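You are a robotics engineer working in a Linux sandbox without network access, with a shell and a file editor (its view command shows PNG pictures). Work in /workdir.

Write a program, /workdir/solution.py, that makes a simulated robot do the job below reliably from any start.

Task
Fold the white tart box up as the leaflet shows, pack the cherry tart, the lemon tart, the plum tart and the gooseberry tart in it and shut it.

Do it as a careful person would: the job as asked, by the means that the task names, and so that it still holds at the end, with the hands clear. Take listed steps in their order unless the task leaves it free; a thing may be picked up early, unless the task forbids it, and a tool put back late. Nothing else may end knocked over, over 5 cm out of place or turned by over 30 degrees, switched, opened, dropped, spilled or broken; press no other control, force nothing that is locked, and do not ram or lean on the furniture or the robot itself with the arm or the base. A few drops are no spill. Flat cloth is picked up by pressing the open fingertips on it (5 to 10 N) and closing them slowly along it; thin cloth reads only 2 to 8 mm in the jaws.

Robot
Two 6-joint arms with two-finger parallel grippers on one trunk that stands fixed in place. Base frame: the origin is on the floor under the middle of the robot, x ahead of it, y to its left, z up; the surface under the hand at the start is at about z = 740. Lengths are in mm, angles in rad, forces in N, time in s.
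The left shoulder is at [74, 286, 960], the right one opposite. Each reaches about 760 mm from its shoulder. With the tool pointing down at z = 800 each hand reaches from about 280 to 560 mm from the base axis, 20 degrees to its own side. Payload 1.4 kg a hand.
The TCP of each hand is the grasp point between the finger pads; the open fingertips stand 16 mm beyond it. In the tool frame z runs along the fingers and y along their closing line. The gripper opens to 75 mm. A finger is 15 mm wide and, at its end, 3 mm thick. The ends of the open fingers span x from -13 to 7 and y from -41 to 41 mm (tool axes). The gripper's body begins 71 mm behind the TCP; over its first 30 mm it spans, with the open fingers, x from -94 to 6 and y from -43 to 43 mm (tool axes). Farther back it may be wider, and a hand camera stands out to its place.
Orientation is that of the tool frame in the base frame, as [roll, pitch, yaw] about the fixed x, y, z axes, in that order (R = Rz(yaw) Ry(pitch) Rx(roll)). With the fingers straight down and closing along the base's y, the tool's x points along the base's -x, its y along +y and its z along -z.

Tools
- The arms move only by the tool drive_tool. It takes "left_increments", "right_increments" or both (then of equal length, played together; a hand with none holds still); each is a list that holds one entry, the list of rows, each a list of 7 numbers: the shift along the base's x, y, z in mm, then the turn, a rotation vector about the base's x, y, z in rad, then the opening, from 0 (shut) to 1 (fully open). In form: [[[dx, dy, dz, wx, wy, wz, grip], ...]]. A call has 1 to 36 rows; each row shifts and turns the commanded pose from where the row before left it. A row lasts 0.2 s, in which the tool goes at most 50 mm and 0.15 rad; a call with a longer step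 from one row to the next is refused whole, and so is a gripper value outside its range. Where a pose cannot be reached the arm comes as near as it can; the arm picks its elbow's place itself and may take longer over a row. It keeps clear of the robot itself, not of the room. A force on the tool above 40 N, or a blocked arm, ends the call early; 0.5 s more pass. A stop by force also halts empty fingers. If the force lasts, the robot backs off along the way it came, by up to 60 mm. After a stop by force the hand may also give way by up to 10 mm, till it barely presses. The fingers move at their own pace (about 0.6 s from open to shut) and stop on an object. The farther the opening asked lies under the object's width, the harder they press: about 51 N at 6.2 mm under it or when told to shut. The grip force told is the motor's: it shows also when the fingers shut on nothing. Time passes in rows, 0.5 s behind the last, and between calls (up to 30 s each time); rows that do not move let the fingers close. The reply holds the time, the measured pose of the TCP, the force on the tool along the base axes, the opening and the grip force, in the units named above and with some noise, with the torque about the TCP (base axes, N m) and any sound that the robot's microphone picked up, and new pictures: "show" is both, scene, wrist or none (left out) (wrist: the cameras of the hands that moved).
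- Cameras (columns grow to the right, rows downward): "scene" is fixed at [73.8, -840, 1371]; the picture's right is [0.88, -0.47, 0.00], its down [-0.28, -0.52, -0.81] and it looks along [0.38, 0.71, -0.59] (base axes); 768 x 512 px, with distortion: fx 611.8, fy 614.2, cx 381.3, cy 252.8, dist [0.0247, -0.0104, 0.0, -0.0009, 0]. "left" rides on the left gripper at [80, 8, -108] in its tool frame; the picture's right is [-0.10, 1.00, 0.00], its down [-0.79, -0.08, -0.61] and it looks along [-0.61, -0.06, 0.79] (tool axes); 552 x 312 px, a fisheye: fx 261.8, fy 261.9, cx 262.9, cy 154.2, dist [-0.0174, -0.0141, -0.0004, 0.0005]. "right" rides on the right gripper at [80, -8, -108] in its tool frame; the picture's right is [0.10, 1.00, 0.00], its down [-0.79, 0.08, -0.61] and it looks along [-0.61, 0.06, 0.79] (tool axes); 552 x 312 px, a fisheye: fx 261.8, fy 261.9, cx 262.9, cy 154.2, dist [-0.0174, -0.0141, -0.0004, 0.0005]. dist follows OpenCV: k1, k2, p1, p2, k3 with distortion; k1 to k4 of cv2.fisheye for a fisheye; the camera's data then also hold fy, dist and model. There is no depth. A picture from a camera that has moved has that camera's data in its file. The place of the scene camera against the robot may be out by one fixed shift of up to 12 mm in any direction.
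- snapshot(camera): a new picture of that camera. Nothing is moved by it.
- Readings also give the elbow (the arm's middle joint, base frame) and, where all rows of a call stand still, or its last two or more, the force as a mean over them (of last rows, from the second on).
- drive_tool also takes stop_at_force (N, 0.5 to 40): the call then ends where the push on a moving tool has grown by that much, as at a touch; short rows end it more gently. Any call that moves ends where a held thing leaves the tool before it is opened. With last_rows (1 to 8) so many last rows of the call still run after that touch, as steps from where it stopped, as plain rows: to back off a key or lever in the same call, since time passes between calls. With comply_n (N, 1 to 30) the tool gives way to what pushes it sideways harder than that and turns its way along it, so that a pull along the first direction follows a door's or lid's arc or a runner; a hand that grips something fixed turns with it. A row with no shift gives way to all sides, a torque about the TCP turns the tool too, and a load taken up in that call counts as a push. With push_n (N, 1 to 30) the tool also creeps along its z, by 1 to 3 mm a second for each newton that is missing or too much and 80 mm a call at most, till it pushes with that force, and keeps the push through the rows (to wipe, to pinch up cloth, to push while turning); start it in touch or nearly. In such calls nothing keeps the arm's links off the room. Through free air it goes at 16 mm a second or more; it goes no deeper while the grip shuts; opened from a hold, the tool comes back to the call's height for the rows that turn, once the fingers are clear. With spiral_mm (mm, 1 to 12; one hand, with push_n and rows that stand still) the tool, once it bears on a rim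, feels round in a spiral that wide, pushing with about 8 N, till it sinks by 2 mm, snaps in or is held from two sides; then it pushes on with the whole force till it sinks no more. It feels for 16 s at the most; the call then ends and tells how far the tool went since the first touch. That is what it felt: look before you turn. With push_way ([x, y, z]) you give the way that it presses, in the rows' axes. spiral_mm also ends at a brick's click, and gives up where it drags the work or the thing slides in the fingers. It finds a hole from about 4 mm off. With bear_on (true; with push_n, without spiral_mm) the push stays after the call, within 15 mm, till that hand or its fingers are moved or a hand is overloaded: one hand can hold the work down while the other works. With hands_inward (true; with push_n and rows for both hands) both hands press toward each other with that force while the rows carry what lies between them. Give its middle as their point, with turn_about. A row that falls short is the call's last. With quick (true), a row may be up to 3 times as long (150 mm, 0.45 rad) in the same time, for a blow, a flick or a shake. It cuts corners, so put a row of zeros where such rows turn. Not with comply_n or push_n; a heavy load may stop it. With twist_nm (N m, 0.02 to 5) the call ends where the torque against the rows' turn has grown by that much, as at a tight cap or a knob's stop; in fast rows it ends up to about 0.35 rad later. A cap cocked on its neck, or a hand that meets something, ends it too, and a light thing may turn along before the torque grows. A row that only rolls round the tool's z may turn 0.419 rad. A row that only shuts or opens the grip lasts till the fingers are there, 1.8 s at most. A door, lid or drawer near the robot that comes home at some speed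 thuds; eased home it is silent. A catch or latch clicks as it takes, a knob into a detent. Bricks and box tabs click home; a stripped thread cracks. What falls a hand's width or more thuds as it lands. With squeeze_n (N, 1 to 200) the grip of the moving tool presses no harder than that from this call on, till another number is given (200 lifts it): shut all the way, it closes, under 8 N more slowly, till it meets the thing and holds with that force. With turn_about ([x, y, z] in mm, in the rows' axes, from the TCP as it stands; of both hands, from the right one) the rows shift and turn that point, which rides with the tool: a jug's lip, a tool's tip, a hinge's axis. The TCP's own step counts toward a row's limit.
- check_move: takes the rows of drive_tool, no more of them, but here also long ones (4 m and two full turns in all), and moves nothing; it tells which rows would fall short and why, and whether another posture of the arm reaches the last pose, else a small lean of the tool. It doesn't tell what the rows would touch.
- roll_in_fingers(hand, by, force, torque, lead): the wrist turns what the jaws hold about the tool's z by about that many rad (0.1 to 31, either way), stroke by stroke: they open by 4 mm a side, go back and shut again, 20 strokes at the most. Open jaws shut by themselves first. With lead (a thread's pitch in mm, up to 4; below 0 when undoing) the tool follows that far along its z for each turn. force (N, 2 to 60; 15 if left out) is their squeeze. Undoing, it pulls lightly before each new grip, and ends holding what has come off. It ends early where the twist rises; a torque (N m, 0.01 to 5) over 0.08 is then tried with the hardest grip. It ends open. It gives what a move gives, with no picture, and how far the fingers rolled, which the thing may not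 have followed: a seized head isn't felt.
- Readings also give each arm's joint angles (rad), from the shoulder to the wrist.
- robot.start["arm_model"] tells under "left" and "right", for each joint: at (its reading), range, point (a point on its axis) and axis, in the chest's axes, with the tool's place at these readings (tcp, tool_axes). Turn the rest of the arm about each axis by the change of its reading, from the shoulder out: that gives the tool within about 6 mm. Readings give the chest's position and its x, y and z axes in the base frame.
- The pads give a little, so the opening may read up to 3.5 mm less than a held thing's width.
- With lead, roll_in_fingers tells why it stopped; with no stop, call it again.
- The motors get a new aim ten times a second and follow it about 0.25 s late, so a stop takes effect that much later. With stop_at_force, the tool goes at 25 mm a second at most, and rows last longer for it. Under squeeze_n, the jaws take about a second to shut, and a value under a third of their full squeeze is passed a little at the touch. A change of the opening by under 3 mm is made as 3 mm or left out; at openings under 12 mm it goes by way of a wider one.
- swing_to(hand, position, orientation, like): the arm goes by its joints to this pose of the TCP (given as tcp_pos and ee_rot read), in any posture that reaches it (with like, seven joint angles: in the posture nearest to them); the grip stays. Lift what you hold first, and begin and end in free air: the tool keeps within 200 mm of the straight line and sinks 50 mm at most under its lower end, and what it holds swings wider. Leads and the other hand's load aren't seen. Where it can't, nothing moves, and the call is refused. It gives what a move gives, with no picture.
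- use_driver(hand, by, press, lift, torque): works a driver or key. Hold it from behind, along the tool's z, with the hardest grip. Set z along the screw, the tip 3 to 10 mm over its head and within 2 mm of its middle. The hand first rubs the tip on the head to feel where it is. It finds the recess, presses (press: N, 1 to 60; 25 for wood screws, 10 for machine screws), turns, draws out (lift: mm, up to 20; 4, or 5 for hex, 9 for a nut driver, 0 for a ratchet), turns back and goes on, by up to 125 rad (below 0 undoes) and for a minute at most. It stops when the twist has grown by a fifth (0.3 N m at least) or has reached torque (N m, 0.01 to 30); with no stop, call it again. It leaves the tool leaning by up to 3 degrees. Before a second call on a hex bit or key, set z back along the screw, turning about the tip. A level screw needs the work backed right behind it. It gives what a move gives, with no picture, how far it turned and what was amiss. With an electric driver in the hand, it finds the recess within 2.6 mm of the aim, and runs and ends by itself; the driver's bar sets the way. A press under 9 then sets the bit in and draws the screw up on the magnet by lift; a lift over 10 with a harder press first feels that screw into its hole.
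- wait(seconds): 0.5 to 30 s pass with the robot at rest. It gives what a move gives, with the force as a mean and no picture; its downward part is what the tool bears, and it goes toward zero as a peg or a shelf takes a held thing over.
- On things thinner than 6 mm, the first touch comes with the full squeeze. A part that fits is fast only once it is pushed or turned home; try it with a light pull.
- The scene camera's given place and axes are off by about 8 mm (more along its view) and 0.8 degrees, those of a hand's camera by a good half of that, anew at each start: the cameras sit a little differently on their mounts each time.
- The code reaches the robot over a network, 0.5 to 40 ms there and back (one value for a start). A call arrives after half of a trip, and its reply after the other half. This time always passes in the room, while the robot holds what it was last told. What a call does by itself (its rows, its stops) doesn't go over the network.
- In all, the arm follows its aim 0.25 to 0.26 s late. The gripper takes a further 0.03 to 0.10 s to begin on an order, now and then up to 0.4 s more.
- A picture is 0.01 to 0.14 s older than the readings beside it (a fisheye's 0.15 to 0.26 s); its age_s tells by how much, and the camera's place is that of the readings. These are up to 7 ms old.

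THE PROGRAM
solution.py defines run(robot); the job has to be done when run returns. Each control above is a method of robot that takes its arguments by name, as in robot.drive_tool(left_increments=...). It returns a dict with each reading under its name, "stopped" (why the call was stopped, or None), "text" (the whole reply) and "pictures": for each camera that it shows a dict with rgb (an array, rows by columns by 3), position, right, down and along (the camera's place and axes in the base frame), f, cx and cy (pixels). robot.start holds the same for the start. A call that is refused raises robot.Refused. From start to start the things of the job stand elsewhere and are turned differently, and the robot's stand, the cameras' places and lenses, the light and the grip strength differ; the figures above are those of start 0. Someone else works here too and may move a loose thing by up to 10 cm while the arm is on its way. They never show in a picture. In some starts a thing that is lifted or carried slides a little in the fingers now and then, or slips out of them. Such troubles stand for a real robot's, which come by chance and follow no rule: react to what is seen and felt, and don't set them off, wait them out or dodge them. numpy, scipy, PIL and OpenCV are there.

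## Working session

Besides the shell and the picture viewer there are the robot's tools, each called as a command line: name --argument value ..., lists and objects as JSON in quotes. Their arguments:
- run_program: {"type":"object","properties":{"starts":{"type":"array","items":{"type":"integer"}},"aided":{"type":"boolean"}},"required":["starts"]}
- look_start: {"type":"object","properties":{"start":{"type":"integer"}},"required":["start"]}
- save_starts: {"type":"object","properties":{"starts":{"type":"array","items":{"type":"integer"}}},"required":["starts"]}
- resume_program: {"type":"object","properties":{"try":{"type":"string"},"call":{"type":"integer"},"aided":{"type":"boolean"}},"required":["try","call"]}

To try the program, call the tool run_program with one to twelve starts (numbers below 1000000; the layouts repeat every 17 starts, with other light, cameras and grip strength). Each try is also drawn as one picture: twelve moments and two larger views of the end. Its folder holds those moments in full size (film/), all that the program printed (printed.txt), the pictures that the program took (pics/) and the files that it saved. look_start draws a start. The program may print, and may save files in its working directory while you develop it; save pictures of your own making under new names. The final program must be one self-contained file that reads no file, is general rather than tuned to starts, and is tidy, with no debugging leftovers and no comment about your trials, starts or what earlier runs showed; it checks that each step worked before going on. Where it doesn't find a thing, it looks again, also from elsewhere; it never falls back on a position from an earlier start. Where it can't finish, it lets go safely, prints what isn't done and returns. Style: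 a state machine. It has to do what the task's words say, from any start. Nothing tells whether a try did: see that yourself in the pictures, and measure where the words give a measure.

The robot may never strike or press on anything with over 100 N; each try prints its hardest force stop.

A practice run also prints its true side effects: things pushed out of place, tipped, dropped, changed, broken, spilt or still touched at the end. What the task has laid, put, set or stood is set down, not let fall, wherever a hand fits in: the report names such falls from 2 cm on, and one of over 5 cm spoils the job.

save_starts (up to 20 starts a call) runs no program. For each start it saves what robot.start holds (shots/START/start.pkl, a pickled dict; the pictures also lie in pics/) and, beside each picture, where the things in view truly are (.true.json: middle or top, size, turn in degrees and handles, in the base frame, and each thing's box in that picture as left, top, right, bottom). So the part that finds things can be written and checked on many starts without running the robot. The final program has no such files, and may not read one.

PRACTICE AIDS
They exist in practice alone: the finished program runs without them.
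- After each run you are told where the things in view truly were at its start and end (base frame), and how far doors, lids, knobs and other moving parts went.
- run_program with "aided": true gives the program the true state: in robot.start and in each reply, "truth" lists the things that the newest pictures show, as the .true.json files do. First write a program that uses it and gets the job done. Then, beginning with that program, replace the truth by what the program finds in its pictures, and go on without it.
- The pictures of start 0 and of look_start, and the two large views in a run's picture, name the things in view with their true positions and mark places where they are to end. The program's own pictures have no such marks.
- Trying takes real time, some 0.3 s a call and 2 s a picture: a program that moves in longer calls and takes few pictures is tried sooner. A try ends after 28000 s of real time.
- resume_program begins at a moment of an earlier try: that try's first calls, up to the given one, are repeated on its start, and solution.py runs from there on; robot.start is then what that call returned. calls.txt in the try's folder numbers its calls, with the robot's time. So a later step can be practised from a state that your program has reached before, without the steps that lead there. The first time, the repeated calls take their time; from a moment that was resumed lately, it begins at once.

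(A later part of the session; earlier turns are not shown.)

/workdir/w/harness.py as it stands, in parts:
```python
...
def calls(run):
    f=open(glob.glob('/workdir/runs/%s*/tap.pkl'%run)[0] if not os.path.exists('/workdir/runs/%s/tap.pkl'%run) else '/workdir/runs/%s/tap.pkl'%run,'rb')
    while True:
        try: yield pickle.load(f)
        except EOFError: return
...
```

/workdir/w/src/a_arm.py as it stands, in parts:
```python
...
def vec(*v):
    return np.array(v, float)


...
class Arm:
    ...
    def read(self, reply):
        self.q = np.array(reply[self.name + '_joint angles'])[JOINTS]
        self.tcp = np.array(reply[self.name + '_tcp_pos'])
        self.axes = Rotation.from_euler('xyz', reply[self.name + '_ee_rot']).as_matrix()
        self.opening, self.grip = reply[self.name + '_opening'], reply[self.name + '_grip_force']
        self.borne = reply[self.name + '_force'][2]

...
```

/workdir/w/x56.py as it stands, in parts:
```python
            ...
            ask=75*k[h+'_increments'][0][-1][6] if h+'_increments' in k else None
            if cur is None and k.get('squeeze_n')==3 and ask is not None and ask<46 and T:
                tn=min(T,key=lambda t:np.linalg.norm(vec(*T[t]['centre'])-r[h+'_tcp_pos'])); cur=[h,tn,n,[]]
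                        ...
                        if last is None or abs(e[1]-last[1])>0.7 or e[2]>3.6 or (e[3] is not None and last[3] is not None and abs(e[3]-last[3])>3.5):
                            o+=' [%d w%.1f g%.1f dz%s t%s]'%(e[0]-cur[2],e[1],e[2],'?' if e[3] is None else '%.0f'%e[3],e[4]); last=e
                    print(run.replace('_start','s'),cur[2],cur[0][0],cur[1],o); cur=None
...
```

```bash
cd /workdir/w; export OMP_NUM_THREADS=1 OPENBLAS_NUM_THREADS=1; python x56.py 120 > o1.txt 2>&1; cut -c1-260 o1.txt
```

```text
120s212 119 l lem  [0 w41.5 g4.1 dz-12 t0] [1 w45.2 g1.0 dz-14 t1] [3 w45.2 g0.7 dz-10 t0]
120s212 179 r goo  [0 w44.2 g3.9 dz-7 t0] [1 w44.2 g4.1 dz-8 t1] [2 w44.2 g4.2 dz-8 t1] [3 w44.2 g3.7 dz-8 t1] [5 w44.2 g3.7 dz-8 t1] [6 w44.2 g4.2 dz-8 t1] [7 w44.2 g4.2 dz-8 t1] [8 w44.2 g4.0 dz-7 t1] [9 w44.2 g3.7 dz-8 t0] [10 w44.2 g3.8 dz-7 t1] [11 w44.2 
120s212 677 r goo  [0 w46.2 g2.5 dz-10 t0]
120s212 714 l lem  [0 w45.2 g0.9 dz-12 t0] [2 w45.2 g1.7 dz-17 t1]
120s212 750 r plu  [0 w44.9 g2.8 dz-9 t0]
120s212 782 l che  [0 w43.9 g3.3 dz-8 t0] [1 w44.2 g4.0 dz-8 t0] [2 w44.2 g4.0 dz-12 t2] [6 w44.2 g4.2 dz-11 t1] [7 w44.2 g3.8 dz-11 t1] [10 w44.2 g3.9 dz-12 t2]
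120s213 102 r plu  [0 w47.5 g2.2 dz-10 t0]
120s213 654 r goo  [0 w47.5 g2.6 dz-6 t0] [2 w45.6 g3.3 dz-9 t44] [16 w45.6 g4.3 dz-9 t42]
120s213 712 l lem  [0 w46.7 g3.2 dz-10 t0]
120s213 750 r goo  [0 w47.1 g2.5 dz-11 t0]
120s213 788 r plu  [0 w47.5 g2.6 dz-11 t0] [2 w47.5 g2.7 dz-30 t5] [3 w47.5 g2.2 dz-13 t1]
120s213 825 l che  [0 w46.4 g3.0 dz-10 t0] [9 w46.4 g2.4 dz-14 t1]
120s215 606 l lem  [0 w47.3 g2.6 dz-7 t1]
120s215 644 r plu  [0 w46.2 g3.0 dz-11 t0]
120s215 682 l che  [0 w46.2 g3.7 dz-11 t0]
120s215 718 r goo  [0 w43.9 g4.2 dz-9 t0] [1 w43.9 g5.0 dz-9 t1] [2 w43.9 g5.3 dz-7 t2] [3 w43.9 g4.7 dz-8 t1] [4 w43.9 g5.2 dz-8 t1] [6 w43.9 g4.8 dz-8 t1] [7 w43.9 g4.9 dz-7 t1] [8 w43.9 g5.4 dz-7 t1] [9 w43.9 g4.5 dz-8 t1] [10 w43.9 g5.1 dz-8 t1] [11 w43.9 
120s216 63 r plu  [0 w43.1 g6.2 dz-9 t0] [1 w45.9 g15.5 dz-24 t31] [8 w46.2 g4.1 dz-22 t0] [10 w45.9 g3.9 dz-16 t0] [12 w45.9 g3.5 dz-10 t0]
120s216 92 r goo  [0 w46.8 g2.9 dz-10 t0]
120s216 738 l lem  [0 w45.3 g3.4 dz-15 t0] [1 w45.3 g3.9 dz-15 t1] [3 w45.3 g3.8 dz-16 t2] [6 w45.3 g3.8 dz-16 t0] [7 w45.3 g3.8 dz-16 t1] [8 w45.3 g4.1 dz-17 t0] [10 w45.3 g4.1 dz-16 t0] [11 w45.3 g3.8 dz-16 t0] [14 w45.3 g3.9 dz-16 t0]
120s216 776 r plu  [0 w46.2 g3.7 dz-8 t0] [7 w46.2 g3.8 dz-10 t1] [10 w46.2 g3.8 dz-8 t0] [11 w46.2 g3.9 dz-8 t1] [14 w46.2 g3.9 dz-8 t1]
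120s216 817 r goo  [0 w47.7 g1.8 dz-9 t0]
120s216 851 l che  [0 w47.7 g2.5 dz-12 t0] [2 w47.7 g2.2 dz-16 t0]
120s222 98 l che  [0 w47.6 g1.8 dz-10 t0]
120s222 643 l lem  [0 w47.6 g1.9 dz-17 t0]
120s222 678 r goo  [0 w46.1 g2.8 dz-9 t0]
120s222 726 l che  [0 w46.6 g2.9 dz-9 t0]
120s222 764 r plu  [0 w46.6 g2.5 dz-10 t0]
120s223 127 r goo  [0 w44.0 g4.0 dz-12 t0] [1 w44.0 g5.0 dz-12 t0] [2 w44.0 g4.9 dz-13 t1] [3 w44.0 g5.0 dz-13 t1] [5 w44.0 g4.2 dz-12 t1] [6 w44.0 g4.8 dz-12 t1] [7 w44.0 g5.3 dz-11 t1] [8 w44.0 g4.6 dz-11 t1] [9 w44.0 g4.4 dz-13 t1] [10 w44.0 g4.9 dz-13 t1] 
120s223 156 r plu  [0 w46.5 g2.6 dz-12 t0]
120s223 714 l che  [0 w44.0 g3.7 dz-12 t0] [1 w44.0 g3.9 dz-11 t0] [2 w44.0 g3.8 dz-14 t1] [3 w44.0 g3.9 dz-13 t1] [5 w44.0 g4.0 dz-13 t0] [6 w44.0 g4.0 dz-13 t0] [7 w44.0 g3.9 dz-13 t1] [8 w44.0 g4.0 dz-14 t1] [9 w44.0 g3.7 dz-13 t0] [10 w44.0 g3.8 dz-13 t0] 
120s223 749 l lem  [0 w45.2 g3.1 dz-11 t0]
120s223 785 r plu  [0 w46.0 g3.0 dz-10 t0] [2 w45.2 g0.0 dz-104 t0]
120s223 816 r goo  [0 w46.0 g2.4 dz-14 t0]
120s224 98 r goo  [0 w46.4 g2.2 dz-7 t0]
120s224 666 r goo  [0 w45.2 g3.3 dz-8 t0]
120s224 713 l lem  [0 w45.6 g0.2 dz-9 t0]
120s224 755 r plu  [0 w44.2 g3.8 dz-12 t0] [1 w44.2 g4.2 dz-12 t0] [2 w44.2 g4.6 dz-12 t5] [3 w44.2 g3.7 dz-13 t1] [6 w44.2 g4.3 dz-13 t1] [8 w44.2 g3.9 dz-13 t1] [9 w44.2 g3.9 dz-13 t1] [10 w44.2 g4.2 dz-13 t1] [11 w44.2 g4.5 dz-12 t1]
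120s224 789 l che  [0 w44.2 g3.6 dz-14 t0] [3 w44.2 g3.8 dz-17 t2] [7 w44.2 g4.3 dz-17 t1] [9 w44.2 g3.9 dz-17 t1] [11 w44.2 g4.0 dz-17 t0] [12 w44.2 g3.7 dz-16 t0]
120s225 65 r goo  [0 w48.0 g2.0 dz-10 t0]
120s225 94 r plu  [0 w47.7 g2.3 dz-10 t0]
120s225 781 l lem  [0 w47.7 g2.3 dz1 t0]
120s225 811 l lem  [0 w47.4 g2.4 dz-6 t0] [2 w47.4 g2.6 dz-11 t1]
120s225 843 r plu  [0 w47.7 g2.0 dz-12 t0]
120s225 876 l che  [0 w47.7 g1.8 dz-14 t0] [2 w46.2 g0.1 dz-40 t0]
120s225 913 r goo  [0 w46.8 g3.2 dz-10 t0] [8 w46.8 g3.8 dz-12 t1]
120s225 950 l che  [0 w47.7 g1.8 dz-9 t0] [8 w47.7 g2.6 dz-13 t1]
120s226 118 r plu  [0 w46.1 g10.2 dz-8 t0]
120s226 702 r goo  [0 w44.0 g3.1 dz-3 t0] [6 w44.0 g3.9 dz-4 t1] [12 w44.0 g3.9 dz-4 t1] [13 w44.0 g3.8 dz-5 t2] [14 w44.0 g3.8 dz-4 t1]
120s226 738 l lem  [0 w45.7 g0.9 dz-12 t0]
120s226 773 l che  [0 w43.9 g3.3 dz-10 t0] [1 w44.0 g3.9 dz-10 t1] [5 w44.0 g4.1 dz-11 t1] [6 w44.0 g3.7 dz-10 t1] [8 w44.0 g3.7 dz-10 t1] [9 w43.9 g4.0 dz-10 t0]
120s226 805 r plu  [0 w44.7 g6.7 dz-10 t0] [1 w43.9 g4.0 dz-10 t0] [2 w44.0 g3.7 dz-4 t17] [3 w44.0 g3.2 dz-10 t2] [4 w44.0 g4.2 dz-10 t2] [6 w44.0 g3.8 dz-10 t2] [8 w44.0 g3.8 dz-11 t3] [9 w44.0 g3.9 dz-11 t2] [11 w44.0 g4.0 dz-10 t3] [12 w44.0 g3.8 dz-10 t2]
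120s227 123 r plu  [0 w47.5 g2.8 dz-7 t0]
120s227 777 l lem  [0 w45.1 g2.7 dz-13 t0] [7 w45.1 g3.7 dz-15 t1]
120s227 815 r goo  [0 w44.2 g4.0 dz-10 t0] [1 w44.3 g4.3 dz-10 t0] [2 w44.3 g4.1 dz-9 t9] [3 w44.3 g4.1 dz-10 t1] [4 w44.3 g4.3 dz-10 t1] [6 w44.3 g4.5 dz-9 t0] [7 w44.3 g4.6 dz-9 t0] [9 w44.3 g4.3 dz-9 t0] [10 w44.3 g4.3 dz-9 t0] [11 w44.3 g4.3 dz-8 t0] [12 w
120s227 857 r plu  [0 w44.1 g4.2 dz-10 t0] [1 w44.2 g4.5 dz-10 t0] [2 w44.2 g4.4 dz-9 t1] [3 w44.2 g4.7 dz-10 t1] [4 w44.2 g4.7 dz-10 t1] [6 w44.2 g4.5 dz-10 t1] [7 w44.2 g4.7 dz-9 t1] [8 w44.2 g4.2 dz-9 t1] [9 w44.2 g4.6 dz-9 t1] [10 w44.2 g4.8 dz-9 t1] [11 w
120s227 896 l che  [0 w46.2 g2.2 dz-9 t0] [1 w45.4 g0.2 dz-26 t0] [6 w45.4 g0.1 dz-127 t0]
120s227 931 l che  [0 w45.5 g1.2 dz-8 t0]
120s228 117 r plu  [0 w46.5 g3.9 dz-12 t0]
120s228 671 l lem  [0 w45.2 g3.2 dz-6 t0] [2 w45.2 g4.2 dz-9 t1] [3 w45.2 g3.7 dz-9 t1] [5 w45.2 g3.7 dz-7 t0] [9 w45.2 g3.7 dz-8 t0] [11 w45.2 g4.2 dz-8 t0]
120s228 709 r goo  [0 w46.4 g2.0 dz-9 t0] [2 w46.4 g1.6 dz-14 t11]
120s228 751 r plu  [0 w46.2 g14.8 dz-11 t0] [1 w45.2 g0.1 dz-29 t5]
120s228 790 r plu  [0 w44.5 g1.7 dz-11 t0]
120s228 826 l che  [0 w43.9 g4.9 dz-9 t0] [1 w43.9 g4.8 dz-9 t1] [2 w43.9 g4.6 dz-12 t2] [3 w43.9 g5.1 dz-12 t2] [5 w43.9 g4.9 dz-12 t1] [6 w43.9 g5.0 dz-12 t2] [7 w43.9 g5.2 dz-12 t1] [8 w43.9 g4.3 dz-12 t1] [9 w43.9 g5.3 dz-11 t2] [10 w43.9 g5.5 dz-11 t2] [1
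120s229 115 r goo  [0 w46.4 g2.9 dz-10 t0]
120s229 616 l lem  [0 w45.6 g2.5 dz-15 t0] [6 w46.0 g3.8 dz-15 t0] [14 w46.0 g3.8 dz-14 t0]
120s229 654 r goo  [0 w46.7 g2.7 dz-13 t0] [3 w46.7 g2.6 dz-8 t12] [4 w46.7 g2.4 dz-12 t0]
120s229 689 r plu  [0 w46.4 g2.6 dz-10 t0]
120s229 723 l che  [0 w46.4 g2.2 dz-6 t0] [2 w46.4 g2.5 dz-18 t0]
```

```bash
cd /workdir/w; export OMP_NUM_THREADS=1 OPENBLAS_NUM_THREADS=1; python lg.py 120 | cut -c1-330; cat src/c_move.py
```

```text
120_start212 find S1*6 MOVE TARTS MOVE*2 FS NS*6 ear*4 in*5 fr lock FW*5 NW*4 fl*4 ba lid pack*4 shut*4 minq 0.57
   [MOVE] #119 >> row 9 (left hand): the held thing left the tool
   [MOVE] UPSET in check_grip < set_down < move_tart < move_carton
   [MOVE] #179 >> row 12 (right hand): the held thing left the tool
   [lock] #496 >> row 3 (left hand): the held thing left the tool
   [lock] #507 l q0.88 d(+3 +8 +1.6) fr=89/89 ri=88/81! in=91/99! FS=89/89
   [FW] #524 r q0.83 d(+3 +5 +1.3) FW=6/14!
   ... 21 more
    [('C', '(-30 -35 z12)'), ('L', '(31 24 z12)'), ('P', '(-33 29 z12)'), ('G', '(37 -43 z12)')]
    The box is folded, packed and shut.
120_start213 find S1*4 MOVE*2 REFIND MOVE FS*6 NS*2 ear*4 in*4 fr lock FW*5 NW*5 fl*5 ba lid pack PUT MOVE pack*4 shut*3 minq 0.38
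   [S1] #74 l q0.76 d(+9 +1 +0.9) NS=28/35!
   [MOVE] #125 l FAIL0.48 d(+12 +0 +0.9)
   [MOVE] #125 l FAIL0.42 d(+3 -3 +0.9)
   [MOVE] UPSET in look < carry_carton < move_carton < advance
   [lock] #433 >> row 2 (left hand): the held thing left the tool
   [FW] #467 >> row 19 (right hand): the arm was blocked 
   ... 7 more
    [('C', '(33 -38 z12)'), ('L', '(35 26 z12)'), ('P', '(-32 -40 z12)'), ('G', '(-29 24 z12)')]
    The box is folded, packed and shut.
120_start215 find S1*4 MOVE FS*6 NS*2 ear*4 in*4 fr lock MOVE FW*4 NW*3 fl*4 ba lid pack*4 shut*3 minq 0.54
   [FS] #111 >> row 18 (left hand): the arm was blocked 
   [FS] #125 >> row 13 (left hand): the arm was blocked 
   [FS] #140 >> row 14 (left hand): the arm was blocked 
   [FS] #154 >> row 20 (left hand): the held thing left the tool
   [FW] #455 >> row 19 (right hand): the arm was blocked 
   [FW] #469 >> row 13 (right hand): the held thing left the tool
   ... 4 more
    [('C', '(32 28 z12)'), ('L', '(-32 -34 z12)'), ('P', '(-34 29 z12)'), ('G', '(33 -40 z12)')]
    The box is folded, packed and shut.
120_start216 find MOVE*3 S1*4 MOVE FS*5 NS*2 ear*4 in*6 fr REFIND fr lock FW*5 NW*4 fl*6 ba lid pack*4 shut*3 minq 0.54
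   [MOVE] #63 >> row 10 (right hand): the held thing left the tool
   [in] #370 l q0.82 d(-10 -1 -0.2) ri=15/3! in=2/13!
   [in] #380 l q0.74 d(-11 -1 -0.1) ri=28/4! in=4/27!
   [in] #391 l q0.75 d(-10 -2 +0.1) ri=20/4! in=4/18!
   [in] #402 l q0.72 d(-10 -2 -0.4) ri=29/4! in=5/30!
   [in] #413 l q0.74 d(-10 -1 -0.5) ri=72/8! in=6/72!
   ... 15 more
    [('C', '(-30 -39 z12)'), ('L', '(39 25 z12)'), ('P', '(-35 24 z12)'), ('G', '(35 -43 z12)')]
    The box is folded, packed and shut.
120_start222 find S1*4 MOVE*2 FS*7 NS*2 ear*4 in*4 fr lock FW*4 NW*4 fl*5 ba lid pack*3 REFIND PUT pack*2 shut*2 REFIND MOVE REFIND MOVE shut*2 MOVE shut*2 MOVE REFIND MOVE shut*4 MOVE shut*2 MOVE shut*3 minq 0.46
   [FS] #171 >> row 20 (left hand): the arm was blocked 
   [lock] #429 >> row 2 (left hand): the held thing left the tool
   [FW] #474 >> row 14 (right hand): the arm was blocked
   [fl] #542 r FAIL0.17 d(-12 -22 +1.4) fl=34/58! FW=74/89!
   [fl] #542 r q0.79 d(-9 +5 +0.7) fl=34/36 NBE=90/89 FW=74/89!
   [fl] #552 r q0.81 d(-9 +5 +1.1) fl=40/42 FW=74/89!
   ... 51 more
    [('C', '(36 28 z12)'), ('L', '(37 -42 z12)'), ('P', '(-29 -39 z12)'), ('G', '(-29 28 z12)')]
    Stopped: could not shut the lid. 
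120_start223 find S1*5 REFIND MOVE*4 S1 FS*6 NS*2 ear*4 in*6 MOVE fr lock FW*4 NW*5 fl*4 ba lid pack*3 TARTS pack shut*3 minq 0.61
   [S1] #94 l FAIL0.48 d(+4 +1 +0.1) NS=77/75
   [S1] #94 l FAIL0.49 d(+8 -29 +0.1)
   [S1] UPSET in look < crease < advance
   [MOVE] #127 >> row 10 (right hand): the held thing left the tool
   [lock] #484 r q0.75 d(+3 +2 +0.1) in=67/59! FS=78/79
   [lock] #514 >> row 2 (left hand): the held thing left the tool
   ... 8 more
    [('C', '(-30 24 z12)'), ('L', '(35 25 z12)'), ('P', '(30 -40 z12)'), ('G', '(-32 -38 z12)')]
    The box is folded, packed and shut.
120_start224 find S1*4 MOVE*2 FS*6 NS ear*4 in*4 MOVE in*4 fr REFIND fr lock FW*4 NW*4 fl*5 ba lid pack*5 shut*3 minq 0.51
   [in] UPSET in look < crease < advance
   [fr] #398 l FAIL0.49 d(+1 +13 +1.9)
   [fr] #398 l FAIL0.49 d(-9 +3 +1.9)
   [fr] UPSET in look < lift < raise_front < advance
   [lock] #471 >> row 3 (left hand): the held thing left the tool
   [FW] #504 >> row 13 (right hand): the arm was blocked
   ... 6 more
    [('C', '(33 -40 z12)'), ('L', '(38 26 z12)'), ('P', '(-31 -35 z12)'), ('G', '(-32 27 z12)')]
    The box is folded, packed and shut.
120_start225 find MOVE*3 S1*5 MOVE FS*5 NS*4 ear*4 in*11 MOVE fr lock FW*5 NW*4 fl*5 ba lid pack*4 TARTS pack*2 shut*3 minq 0.52
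   [FW] #646 r q0.71 d(+9 -10 -1.8) FW=93/86!
   [ba] #742 r q0.70 d(+6 -11 -2.0) ri=85/80 ba=?/25 li=6/3 NS=89/89 NW=88/100!
   [pack] #848 r q0.79 d(+8 -7 -1.9) NW=88/100!
   [pack] #878 >> row 12 (left hand): the held thing left the tool
   [pack] UPSET in check_grip < set_down < move_tart < pack
   [pack] #918 r q0.72 d(+8 -6 -1.9) NW=88/99!
   ... 4 more
    [('C', '(32 -39 z12)'), ('L', '(31 25 z12)'), ('P', '(-36 -41 z12)'), ('G', '(-33 24 z12)')]
    The box is folded, packed and shut.
120_start226 find S1*6 MOVE*2 FS*6 NS*4 ear*4 in*5 MOVE fr lock FW*5 NW*4 fl*5 ba lid pack*4 shut*3 minq 0.56
   [MOVE] #118 >> row 12 (right hand): the held thing left the tool
   [MOVE] #119 >> row 1 (right hand): the held thing left the tool
   [lock] #489 >> row 2 (left hand): the held thing left the tool
   [lock] #494 >> row 4 (left hand): the held thing left the tool
   [FW] #541 >> row 22 (right hand): the arm was blocked 
   [pack] #702 >> row 12 (right hand): the held thing left the tool
   ... 10 more
    [('C', '(-30 22 z12)'), ('L', '(32 23 z12)'), ('P', '(-30 -38 z12)'), ('G', '(34 -34 z12)')]
    The box is folded, packed and shut.
120_start227 find S1*6 MOVE*2 REFIND MOVE FS*3 NS*5 ear*4 in*9 fr REFIND fr lock FW*5 NW*6 fl*4 ba lid REFIND lid pack*4 TARTS pack shut*3 MOVE REFIND MOVE REFIND MOVE shut*2 MOVE REFIND MOVE shut*2 MOVE REFIND MOVE shut*2 MOVE REFIND shut REFIND shut*2 MOVE REFIND shut*2 MOVE shut minq 0.36
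   [S1] #101 >> row 20 (left hand): the held thing left the tool
   [MOVE] #146 l FAIL0.44 d(+3 +3 +0.2)
   [MOVE] #146 l FAIL0.45 d(+2 -7 +0.2)
   [MOVE] UPSET in look < carry_carton < move_carton < advance
   [fr] #471 l FAIL0.43 d(+6 +6 +0.5)
   [fr] #471 l FAIL0.43 d(-3 -6 +0.5)
   ... 117 more
    [('C', '(37 -42 z12)'), ('L', '(33 26 z12)'), ('P', '(-33 -36 z12)'), ('G', '(-31 27 z12)')]
    Stopped: could not shut the lid. 
120_start228 find S1*4 MOVE*3 S1*2 MOVE FS*5 NS ear*4 in*7 fr lock FW*4 NW*4 fl*4 ba lid pack*3 TARTS pack*2 shut*3 minq 0.51
   [S1] #71 >> row 13 (left hand): the held thing left the tool
   [MOVE] #117 >> row 9 (right hand): the held thing left the tool
   [MOVE] #118 >> row 1 (right hand): the held thing left the tool
   [in] #389 l q0.75 d(+3 -5 -1.4) ri=-2/3 in=15/6!
   [lock] #461 r q0.73 d(+3 -3 -1.0) ri=-1/5 in=66/58!
   [lock] #468 l q0.83 d(+1 -6 -1.0) ri=-1/6 in=66/58! NS=91/92
   ... 37 more
    [('C', '(31 -37 z12)'), ('L', '(35 23 z12)'), ('P', '(-31 -38 z12)'), ('G', '(-27 26 z12)')]
    The box is folded, packed and shut.
120_start229 find S1*4 MOVE*2 FS*2 NS*4 ear*4 in*5 fr lock FW*4 NW*4 fl*4 ba lid pack*4 shut*4 minq 0.52
   [S1] #85 >> row 13 (right hand): the held thing left the tool
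   [lock] #426 >> row 3 (left hand): the held thing left the tool
   [FW] #454 r q0.84 d(+3 +7 +1.9) FW=8/15!
   [fl] #531 >> row 13 (right hand): the held thing left the tool
   [lid] #591 >>  the left forearm leant on something, up to 4 N
   [pack] #616 >> row 9 (left hand): the held thing left the tool
   ... 3 more
    [('C', '(32 25 z12)'), ('L', '(-33 26 z12)'), ('P', '(-31 -38 z12)'), ('G', '(35 -40 z12)')]
    The box is folded, packed and shut.


# ---------------------------------------------------------------- moving

def between(a, b, step, twist):
    """How many rows it takes from one way point to the next."""
    return max(1, int(np.ceil(max(
        np.linalg.norm(b.at - a.at) / step, np.linalg.norm(rotvec(b.R @ a.R.T)) / twist,
        np.linalg.norm(b.force - a.force) / 2.5))))


def blend(a, b, share):
    return Way(a.at + (b.at - a.at) * share, rot(rotvec(b.R @ a.R.T) * share) @ a.R, b.opening,
               a.force + (b.force - a.force) * share, b.point)


def by_point(way, point):
    """The same way point, told by another spot of the tool."""
    return way._replace(at=way.at + way.R @ (point - way.point), point=point)


class Rig:
    """The robot's two arms and cameras."""

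    def __init__(self, robot):
        self.robot = robot
        self.arms = {h: Arm(h, robot.start) for h in HANDS}
        self.box = Tracker(self.arms, robot.start)
        self.table = Table(self.box)
        self.clicks = 0
        self.slipped = False

    def take(self, reply):
        for arm in self.arms.values():
            arm.read(reply)
        self.clicks += str(reply.get('heard')).count('click')
        return reply

    def drive(self, ways, **options):
        """Drives one row to each way point; tells whether all were played."""
        rows = {h: [] for h in ways}
        for i in range(max(len(w) for w in ways.values())):
            steps = {h: self.arms[h].row(w[min(i, len(w) - 1)]) for h, w in ways.items()}
            parts = 1 + int(max(max(np.linalg.norm(s[:3]) / 49, np.linalg.norm(s[3:6]) / 0.148) for s in steps.values()))
            for h, step in steps.items():
                rows[h] += [np.r_[step[:6] / parts, step[6]].tolist()] * parts
        for first in range(0, len(rows[h]), 36):
            calls = {h + '_increments': [rows[h][first:first + 36]] for h in ways}
            reply = self.take(self.robot.drive_tool(**calls, show='none', **options))
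            if reply['stopped'] or 'out of reach' in reply['text']:
                self.halt(ways, reply['stopped'])
                return False
        return True

    def halt(self, moving, reason):
        """A stop leaves both hands slack, so one that was pressing takes that up again."""
        pressing = {h: [arm.here()] for h, arm in self.arms.items() if reason and h not in moving and arm.force.any()}
        for h in HANDS if reason else moving:
            self.arms[h].let_go()
        if pressing:
            self.follow(pressing)
        self.slipped = 'left the tool' in str(reason)

    def follow(self, paths, step=30.0, twist=0.11, **options):
        """Takes the hands along straight lines through their way points, in step with each other."""
        rows = {h: [] for h in paths}
        now = {h: self.arms[h].here() for h in paths}
        for i in range(max(len(p) for p in paths.values())):
            goals = {h: p[min(i, len(p) - 1)] for h, p in paths.items()}
            now = {h: by_point(now[h], goals[h].point) for h in paths}
            count = max(between(now[h], goals[h], step, twist) for h in paths)
            for h in paths:
                rows[h] += [blend(now[h], goals[h], (k + 1) / count) for k in range(count)]
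            now = goals
        return self.drive(rows, **options)

    def insist(self, paths, **options):
        """Follows way points, and does so again if it was only the card slipping in the jaws that stopped it."""
        for _ in range(3):
            if self.follow(paths, **options):
                return True
            if not self.slipped:
                break
        return False

    def push_along(self, hand, ways, most, **options):
        """Follows way points against a load, pushing harder, up to `most`, wherever the tool falls short."""
        extra = np.zeros(3)
        for way in ways:
            for _ in range(3):
                force = way.force + extra
                force *= min(1, most / (np.linalg.norm(force) + 1e-6))
                if not self.insist({hand: [way._replace(force=force)]}, step=8, **options):
                    return False
                miss, wanting = self.arms[hand].shortfall(way)
                extra = force - way.force + 0.7 * wanting * min(1, 5 / np.linalg.norm(wanting))
                if np.linalg.norm(miss) < 5:
                    break
        return True

    def swing(self, goals):
        """Takes the hands to their goals by even turns of the joints."""
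        ends = {h: (self.arms[h].aim + self.arms[h].offset, self.arms[h].solve(g)[0]) for h, g in goals.items()}
        pace = vec(0.06, 0.06, 0.07, 0.09, 0.11, 0.11)
        count = 1 + int(max(np.linalg.norm((b - a) / pace) for a, b in ends.values()))
        return self.drive({h: [Way(*self.arms[h].forward(q)[:2], goals[h].opening, point=np.zeros(3))
                               for q in np.linspace(a, b, count + 1)[1:]] for h, (a, b) in ends.items()})

    def view(self, hand):
        view = View(self.robot.snapshot(camera=hand)['pictures'][hand], self.box.screens(hand, self.table.in_slots().values()))
        self.box.forget_play(hand)
        self.box.see_fingers(hand, view)
        return view

    def settle(self, goals):
        """Brings hands that are in free air right to their way points."""
        self.follow({h: [goal] for h, goal in goals.items()})
        for _ in range(3):
            if max([self.arms[h].correct() for h in goals]) < 1.0:
                break
            self.drive({h: [goal] for h, goal in goals.items()})
```

```bash
cd /workdir/w; export OMP_NUM_THREADS=1 OPENBLAS_NUM_THREADS=1; cat > x61.py <<'E'
from harness import *
run,n0,n1,h,tn=sys.argv[1],int(sys.argv[2]),int(sys.argv[3]),sys.argv[4],sys.argv[5]
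for n,name,k,r in calls(run.replace('s','_start')):
    if n0<=n<=n1 and name!='snapshot':
        T={t['name'][:3]:t for t in r.get('truth') or [] if t['name'].endswith(' tart')}; t=T.get(tn)
        rows=k.get(h+'_increments',[[]])[0]
        print(n,name[:5],'t%.1f'%r['t'],len(rows),'ask',sorted(set(round(75*x[6],1) for x in rows)),'sq',k.get('squeeze_n'),'w%.1f g%.1f'%(r[h+'_opening'],r[h+'_grip_force']),'F',vec(*r[h+'_force']),t and vec(*t['centre'])-r[h+'_tcp_pos'],t and t.get('tilt'),(r.get('stopped') or '')[:50])
E
python x61.py 120s212 117 124 left lem; echo; python x61.py 120s216 61 68 right plu; echo; python x61.py 120s226 116 121 right plu; echo; python x61.py 120s228 749 754 right plu;  echo; python x61.py 120s224 711 716 left lem; echo; python x61.py 120s227 855 860 right plu; echo;  python x61.py 120s227 894 904 left che; echo;  python x61.py 120s227 929 934 left che; sed -n 70,229p src/a_arm.py
```

```text
117 drive t207.6 1 ask [75.0] sq None w75.1 g0.0 F [0.3 0.9 0.6] [  0.4   4.5 -12.9] 0 
118 drive t208.3 1 ask [75.0] sq None w75.1 g0.0 F [-0.4 -0.2  0.5] [  4.6   1.8 -11.7] 0 
119 drive t211.9 12 ask [45.3] sq 3 w41.5 g4.1 F [ 2.3 -0.3 -0.8] [  1.   -0.4 -12.1] 0 stopped in row 9 (left hand): the held thing left 
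120 drive t213.1 3 ask [45.3] sq None w45.2 g1.0 F [ 1.  -0.2  0.3] [  2.5   0.9 -13.9] 1 
121 drive t218.8 15 ask [45.3] sq None w45.2 g0.7 F [ 0.6 -0.9 -0.2] [  7.3  -0.9 -11. ] 0 
122 drive t220.3 5 ask [45.3] sq None w45.2 g0.7 F [-0.4 -0.2 -1.6] [  7.3  -1.  -10.1] 0 
123 drive t221.8 5 ask [45.3] sq None w45.2 g0.5 F [ 0.6  0.8 -0.6] [  7.2  -1.1 -10.2] 0 
124 drive t223.4 5 ask [45.3] sq None w45.2 g0.4 F [ 0.  -0.2 -1.2] [  7.2  -1.1 -10.3] 0 

61 drive t85.5 1 ask [75.0] sq None w75.0 g0.0 F [0.7 0.3 0.4] [ 4.6  0.5 -6.9] 0 
62 drive t86.2 1 ask [75.0] sq None w75.0 g0.0 F [0.9 0.3 0.5] [ 1.8 -0.9 -8.6] 0 
63 drive t89.8 12 ask [45.3] sq 3 w43.1 g6.2 F [ 0.7 -0.5 -0.9] [-0.3 -1.8 -9.4] 0 stopped in row 10 (right hand): the held thing lef
64 drive t91.6 3 ask [45.3] sq None w45.9 g15.5 F [-0.8  0.2  0.6] [  0.9  -0.4 -24.5] 31 
65 drive t98.3 11 ask [45.3] sq None w45.9 g3.2 F [ 0.6  0.2 -0.9] [ -1.    2.2 -27.1] 28 
66 drive t99.2 2 ask [45.3] sq 3 w45.9 g3.3 F [-0.2  0.1 -0.8] [ -0.8   2.7 -26.9] 28 
68 drive t100.1 1 ask [45.3] sq None w45.9 g3.0 F [ 0.2  0.1 -0.1] [ -0.9   2.7 -26.9] 28 

116 drive t192.7 2 ask [75.0] sq None w75.0 g0.1 F [ 0.2 -0.5  1.3] [  5.2  -0.3 -11.2] 0 
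117 drive t193.4 1 ask [75.0] sq None w75.0 g0.1 F [0.1 0.  0.8] [ 5.1 -2.8 -8.6] 0 
118 drive t196.8 12 ask [45.3] sq 3 w46.1 g10.2 F [-0.1  0.8 -0.1] [ 3.8 -3.9 -8.3] 0 stopped in row 12 (right hand): the held thing lef
119 drive t197.4 3 ask [45.3] sq None w45.7 g3.0 F [ 0.1 -0.4 -0.3] [ 3.9 -4.2 -9. ] 1 stopped in row 1 (right hand): the held thing left
120 drive t201.1 8 ask [45.3] sq None w45.6 g2.6 F [-0.3  0.  -1.5] [ 1.  -4.9 -9.5] 1 
121 drive t202.1 2 ask [45.3] sq 3 w45.6 g2.8 F [ 0.3 -0.2 -0.5] [ 0.9 -4.8 -8.5] 1 

749 drive t1625.3 1 ask [75.0] sq None w75.0 g0.1 F [ 0.6 -0.2  0.7] [  2.5   5.3 -10.3] 0 
750 drive t1626.0 1 ask [75.0] sq None w75.0 g0.0 F [ 0.1 -0.4 -1.1] [  5.3   3.9 -10.4] 0 
751 drive t1629.3 12 ask [45.3] sq 3 w46.2 g14.8 F [-1.3  0.5 -0.4] [  6.6   0.7 -11.3] 0 stopped in row 8 (right hand): the held thing left
752 drive t1630.3 3 ask [45.3] sq None w45.2 g0.1 F [-0.8  0.2 -0.5] [ 11.4   2.6 -29.3] 5 stopped in row 3 (right hand): the held thing left
753 drive t1631.9 5 ask [45.3] sq None w45.2 g0.1 F [-0.3  0.9 -0.7] [ 16.5   5.3 -30.9] 0 
754 drive t1633.4 5 ask [45.3] sq None w45.2 g0.1 F [-1.2  0.  -0.5] [ 16.4   5.3 -31. ] 0 

711 drive t1565.5 1 ask [75.0] sq None w74.8 g0.2 F [-1.8 -0.4  0.4] [  1.8  -7.9 -10.7] 0 
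712 drive t1566.3 1 ask [75.0] sq None w74.8 g0.1 F [ 1.7 -0.2  0.2] [  0.6  -6.4 -10. ] 0 
713 drive t1570.4 12 ask [45.3] sq 3 w45.6 g0.2 F [-1.4 -0.5 -1.1] [ 2.7 -5.  -9.1] 0 stopped in row 12 (left hand): the held thing left
714 drive t1572.0 5 ask [45.3] sq None w45.6 g0.8 F [ 1.3  0.7 -0.2] [ 2.3 -4.7 -9.5] 0 
715 drive t1573.1 3 ask [45.3] sq None w45.4 g0.2 F [ 0.6  0.  -1. ] [ 2.5 -6.4 -9.9] 0 
716 drive t1574.7 5 ask [45.3] sq None w45.4 g0.7 F [ 0.5  0.7 -1.6] [ 2.5 -6.4 -9.8] 0 

855 drive t1890.9 1 ask [75.0] sq None w75.0 g0.0 F [ 0.   0.1 -0.2] [ 0.7 -6.2 -9.1] 0 
856 drive t1891.6 1 ask [75.0] sq None w75.0 g0.1 F [ 0.   0.2 -0.1] [ 1.5 -4.5 -9.5] 0 
857 drive t1895.1 12 ask [45.3] sq 3 w44.1 g4.2 F [ 0.3 -0.9 -1. ] [  0.8  -6.1 -10.1] 0 stopped in row 9 (right hand): the held thing left
858 drive t1896.2 3 ask [45.3] sq None w44.2 g4.5 F [-0.1 -0.2 -0.5] [  0.4  -6.7 -10.5] 0 
859 drive t1921.8 36 ask [45.3] sq None w44.2 g4.4 F [ 1.6  1.5 -0.4] [-0.6  4.3 -9.2] 1 
860 drive t1924.1 9 ask [45.3] sq None w44.2 g4.7 F [ 1.2  1.5 -0.7] [-3.2  6.5 -9.6] 1 

894 drive t1967.5 1 ask [75.0] sq None w75.0 g0.1 F [ 0.9  0.  -0.7] [ 5.6 -3.4 -9.9] 0 
895 drive t1968.3 1 ask [75.0] sq None w75.0 g0.1 F [-1.  -0.3  1.5] [ 6.5 -2.9 -8.3] 0 
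896 drive t1971.5 12 ask [45.3] sq 3 w46.2 g2.2 F [0.4 0.1 1.7] [ 5.3 -2.1 -8.6] 0 stopped in row 8 (left hand): the held thing left 
897 drive t1972.3 3 ask [45.3] sq None w45.4 g0.2 F [ 0.3 -0.8 -0.7] [  2.2  -2.5 -25.6] 0 stopped in row 3 (left hand): the held thing left 
898 drive t1973.9 5 ask [45.3] sq None w45.6 g0.6 F [ 0.  -0.1 -0.4] [  3.4  -2.7 -25.4] 0 
899 drive t1975.4 5 ask [45.3] sq None w45.6 g0.6 F [ 0.3 -0.5  0.4] [  3.4  -2.7 -25.4] 0 
900 drive t1976.9 5 ask [45.3] sq None w45.6 g0.7 F [0.4 0.3 0. ] [  3.4  -2.7 -25.4] 0 
901 drive t1978.4 5 ask [45.3] sq None w45.6 g1.0 F [ 0.3 -0.1  0.4] [  3.5  -2.7 -25.4] 0 
902 drive t1985.4 23 ask [45.3] sq None w45.4 g0.1 F [ 0.   0.3 -1.4] [ -31.7  321.3 -127. ] 0 
903 drive t1986.9 5 ask [45.3] sq None w45.4 g0.1 F [ 0.7 -0.2 -0.7] [ -31.7  321.5 -127.3] 0 
904 drive t1988.4 5 ask [45.3] sq None w45.4 g0.1 F [ 0.  -0.1 -0.8] [ -31.7  321.6 -127.4] 0 

929 drive t2017.8 1 ask [75.0] sq None w75.0 g0.0 F [-0.1 -0.2 -0.7] [  4.9  -2.  -45.2] 0 
930 drive t2018.7 2 ask [75.0] sq None w75.0 g0.2 F [-1.4  0.2  0.9] [ 5.2 -1.8 -8.9] 0 
931 drive t2021.7 12 ask [45.3] sq 3 w45.5 g1.2 F [-0.6  0.2  0.1] [ 6.4 -2.1 -7.7] 0 
932 drive t2022.8 3 ask [45.3] sq None w45.5 g1.4 F [-1.   0.3 -0.6] [ 5.9 -1.9 -8.3] 0 
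933 drive t2029.6 23 ask [45.3] sq None w45.5 g1.6 F [-0.3  0.9 -0.6] [  4.1  -1.6 -10.5] 1 
934 drive t2030.5 2 ask [45.3] sq 3 w45.5 g1.1 F [-0.1 -0.6 -1.6] [  4.1  -1.4 -10.8] 1 
JOINTS = [0, 1, 3, 4, 5, 6]
SERVO = vec(80, 80, 80, 10, 10, 10) * 1000
FLEX = vec(0.05, 0.05, 0.12, 0.07, 0.07, 0.1) / SERVO
FRICTION = vec(3.5, 12, 7.5, 6.5, 7.5, 5.5) / 1000
LEVER = vec(1.5, 2, 1.5, 1, 1, 0.5)
SHOULDER, UPPER, FORE, WRIST, ELBOW_SET = 20.0, 264.0, 252.24, 74.0, 0.2402
WRIST_IN_TOOL = vec(-44.05, 0, -166.3)
OPEN, TART_GAP, AJAR = 75.0, 45.3, 30.0
TIP = vec(0, 0, 16)
PALM = vec(-94, 0, -62)

# Spheres that wrap a hand and forearm: link, centre, radius, and the way they ride with the fingers.
HULL = np.array(
    [(0, x, s * y, z, r, s * ride) for s in (-1, 1) for x, y, z, r, ride in (
        (-3, 2, 10, 7, 1), (-7, 6, -18, 11, 1), (-5, 14, -46, 12, 1), (-35, 8, -42, 12, 1),
        (-90, 25, -62, 7, -1), (2, 33, -76, 6, 1), (-50, 44, -86, 8, 0), (-92, 33, -82, 9, 0))]
    + [(0, -44, 0, -100, 28, 0), (0, -43, 0, -159, 32, 0), (0, 88, 0, -124, 15, 0), (0, 40, 0, -125, 9, 0),
       (1, 72, 0, 0, 32, 0), (1, 13, 0, 4, 31, 0), (2, 0, 8, 8, 48, 0), (2, 0, 70, 50, 31, 0),
       (3, 0, 9, -14, 49, 0), (3, 0, 0, -95, 32, 0), (3, 0, 0, -170, 30, 0)])
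HULL_LINK, HULL_RADIUS = HULL[:, 0].astype(int), HULL[:, 4]

Way = namedtuple('Way', 'at R opening force point', defaults=(np.zeros(3), TIP))
Way.__doc__ = 'The tool with axes R, its own spot `point` at `at`, exerting `force` there.'


class Arm:
    """One arm: its kinematics, what is known of its errors, and what it was last told."""

    def __init__(self, name, start):
        self.name = name
        self.side = 1 if name == 'left' else -1
        self.root = vec(60, 300 * self.side, 960)
        self.limits = np.array(start['arm_model'][name]['range'])[JOINTS]
        self.errors = np.zeros(18)
        self.holding = None
        self.read(start)
        self.let_go()

    def read(self, reply):
        self.q = np.array(reply[self.name + '_joint angles'])[JOINTS]
        self.tcp = np.array(reply[self.name + '_tcp_pos'])
        self.axes = Rotation.from_euler('xyz', reply[self.name + '_ee_rot']).as_matrix()
        self.opening, self.grip = reply[self.name + '_opening'], reply[self.name + '_grip_force']
        self.borne = reply[self.name + '_force'][2]

    def let_go(self):
        """Takes the present readings as the command, as the robot does after a stop."""
        self.command = self.tcp, self.axes
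        self.aim = self.q.copy()
        self.lead = np.zeros(6)
        self.torque = np.zeros(6)
        self.force = np.zeros(3)
        self.asked = min(self.opening, OPEN)

    @property
    def offset(self):
        return self.errors[:6] + self.errors[6:12]

    def true_joints(self):
        return self.q + self.offset - FLEX * self.torque

    def told(self, q, torque):
        """The joint angles to ask for, so that the joints stand at q under these torques."""
        return q - self.offset + (FLEX + 1 / SERVO) * torque

    def forward(self, q):
        """The TCP, the tool's axes, and a point on and the direction of each joint's axis."""
        s = self.side
        out = vec(np.cos(q[0]), -s * np.sin(q[0]), 0)
        across = vec(-out[1], out[0], 0)
        link = lambda a: np.sin(a) * out + np.cos(a) * Z
        shoulder = self.root + SHOULDER * out
        elbow = shoulder + UPPER * link(q[1])
        cuff = elbow + FORE * link(q[1] + q[2] - ELBOW_SET)
        lean = q[1] + q[2] + q[3]
        wrist = cuff + WRIST * link(lean)
        n = link(lean + np.pi / 2)
        z = np.sin(q[4]) * link(lean) - s * np.cos(q[4]) * across
        m = np.cos(q[4]) * s * link(lean) + np.sin(q[4]) * across
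        c6, s6 = np.cos(q[5]), s * np.sin(q[5])
        R = np.array([c6 * n - s6 * m, s6 * n + c6 * m, z]).T
        return (wrist - R @ WRIST_IN_TOOL, R, np.array([self.root, shoulder, elbow, cuff, wrist, wrist]),
                np.array([-s * Z, across, across, across, -s * n, -s * z]))

    def inverse(self, tcp, R):
        """The joint angles for a pose, and the reach that is left over."""
        s = self.side
        w = tcp + R @ WRIST_IN_TOOL - self.root
        a = np.arctan2(w[1], w[0])
        out, across, z = vec(np.cos(a), np.sin(a), 0), vec(-np.sin(a), np.cos(a), 0), R[:, 2]
        lean = np.arctan2(z @ out, z[2]) % (2 * np.pi)
        n = np.cos(lean) * out - np.sin(lean) * Z
        r, h = w @ out - SHOULDER - WRIST * np.sin(lean), w[2] - WRIST * np.cos(lean)
        d = np.hypot(r, h)
        bend = np.arccos(np.clip((d * d - UPPER ** 2 - FORE ** 2) / (2 * UPPER * FORE), -1, 1))
        up = np.arctan2(r, h) - np.arctan2(FORE * np.sin(bend), UPPER + FORE * np.cos(bend))
        q = vec(-s * a, up, bend + ELBOW_SET, lean - up - bend - ELBOW_SET,
                np.arccos(np.clip(-s * z @ across, -1, 1)), s * np.arctan2(n @ R[:, 1], n @ R[:, 0]))
        return q, UPPER + FORE - d

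    def solve(self, way):
        """True joint angles and joint torques for a way point, and how far it is from being out of reach.

        A nearly stretched arm follows its orders badly, and one that is told far beyond what it touches stops.
        """
        q, spare = self.inverse(way.at - way.R @ way.point, way.R)
        torque = np.zeros(6)
        if np.any(way.force):
            _, _, points, axes = self.forward(q)
            torque = np.cross(axes, way.at - points) @ way.force
        told = self.told(q, torque)
        low, high = np.minimum(told, q - self.offset + 0.03), np.maximum(told, q - self.offset - 0.03)
        room = min(*200 * (low - self.limits[:, 0]), *200 * (self.limits[:, 1] - high), 60 * (low[2] - ELBOW_SET - 0.2))
        return q, torque, min(room + min(spare, 0), 100 * (0.52 - np.linalg.norm(torque / SERVO * LEVER)))

    def links(self, q):
        """Origins and axes of the tool, the wrist, the cuff and the forearm."""
        tcp, R, points, axes = self.forward(q)
        pairs = ((self.side * axes[4], R[:, 2]), (axes[3], unit(points[4] - points[3])),
                 (axes[3], unit(points[3] - points[2])))
        return points[[0, 4, 3, 3]] + np.outer([1, 0, 0, 0], tcp - points[0]), \
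            np.array([R] + [np.array([x, np.cross(z, x), z]).T for x, z in pairs])

    def hull(self, q, opening):
        origins, frames = self.links(q)
        centres = HULL[:, 1:4] + np.outer(HULL[:, 5], Y) * opening / 2
        return origins[HULL_LINK] + np.einsum('nij,nj->ni', frames[HULL_LINK], centres)

    def here(self, point=TIP):
        """The way point that the arm is holding."""
        tcp, R = self.forward(self.aim + self.offset)[:2]
        return Way(tcp + R @ point, R, self.asked, self.force, point)

    def shortfall(self, way):
        """How far the tool is from a way point, and the further force that would take it there."""
        tcp, R, points, axes = self.forward(self.true_joints())
        miss = way.at - tcp - R @ way.point
        J = np.cross(axes, way.at - points)
        return miss, np.linalg.solve(J.T @ (J * (FLEX + 1 / SERVO)[:, None]), miss)

    def row(self, way):
        """The drive row that takes the arm on to a way point, with friction and give allowed for."""
        q, self.torque, _ = self.solve(way)
        aim = q - self.offset
        self.lead = np.clip(self.lead + 8 * (aim - self.aim), -FRICTION, FRICTION)
        self.aim, self.force, self.asked = aim, way.force, TART_GAP if self.holding else way.opening
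        tcp, R = self.forward(self.told(q, self.torque) + self.lead)[:2]
        row = [*(tcp - self.command[0]), *rotvec(R @ self.command[1].T), np.clip(self.asked / OPEN, 0, 1)]
        self.command = tcp, R
        return np.array(row)

    def correct(self):
        """Makes up for what the joints fell short of their aim in free air; gives the miss at the fingertips."""
        miss = self.aim - self.q
        wrong = np.abs(miss) > 0.0015
        overshot = np.where(miss * self.lead < 0, 0.4 * miss.clip(-0.008, 0.008), 0)
        self.command = self.forward(self.aim + self.lead - (miss - overshot) * wrong)[:2]
        self.lead = np.where(wrong, np.sign(miss) * FRICTION, self.lead)
        (a, A), (b, B) = self.forward(self.aim)[:2], self.forward(self.q)[:2]
        return np.linalg.norm(a - b + (A - B) @ TIP)
```

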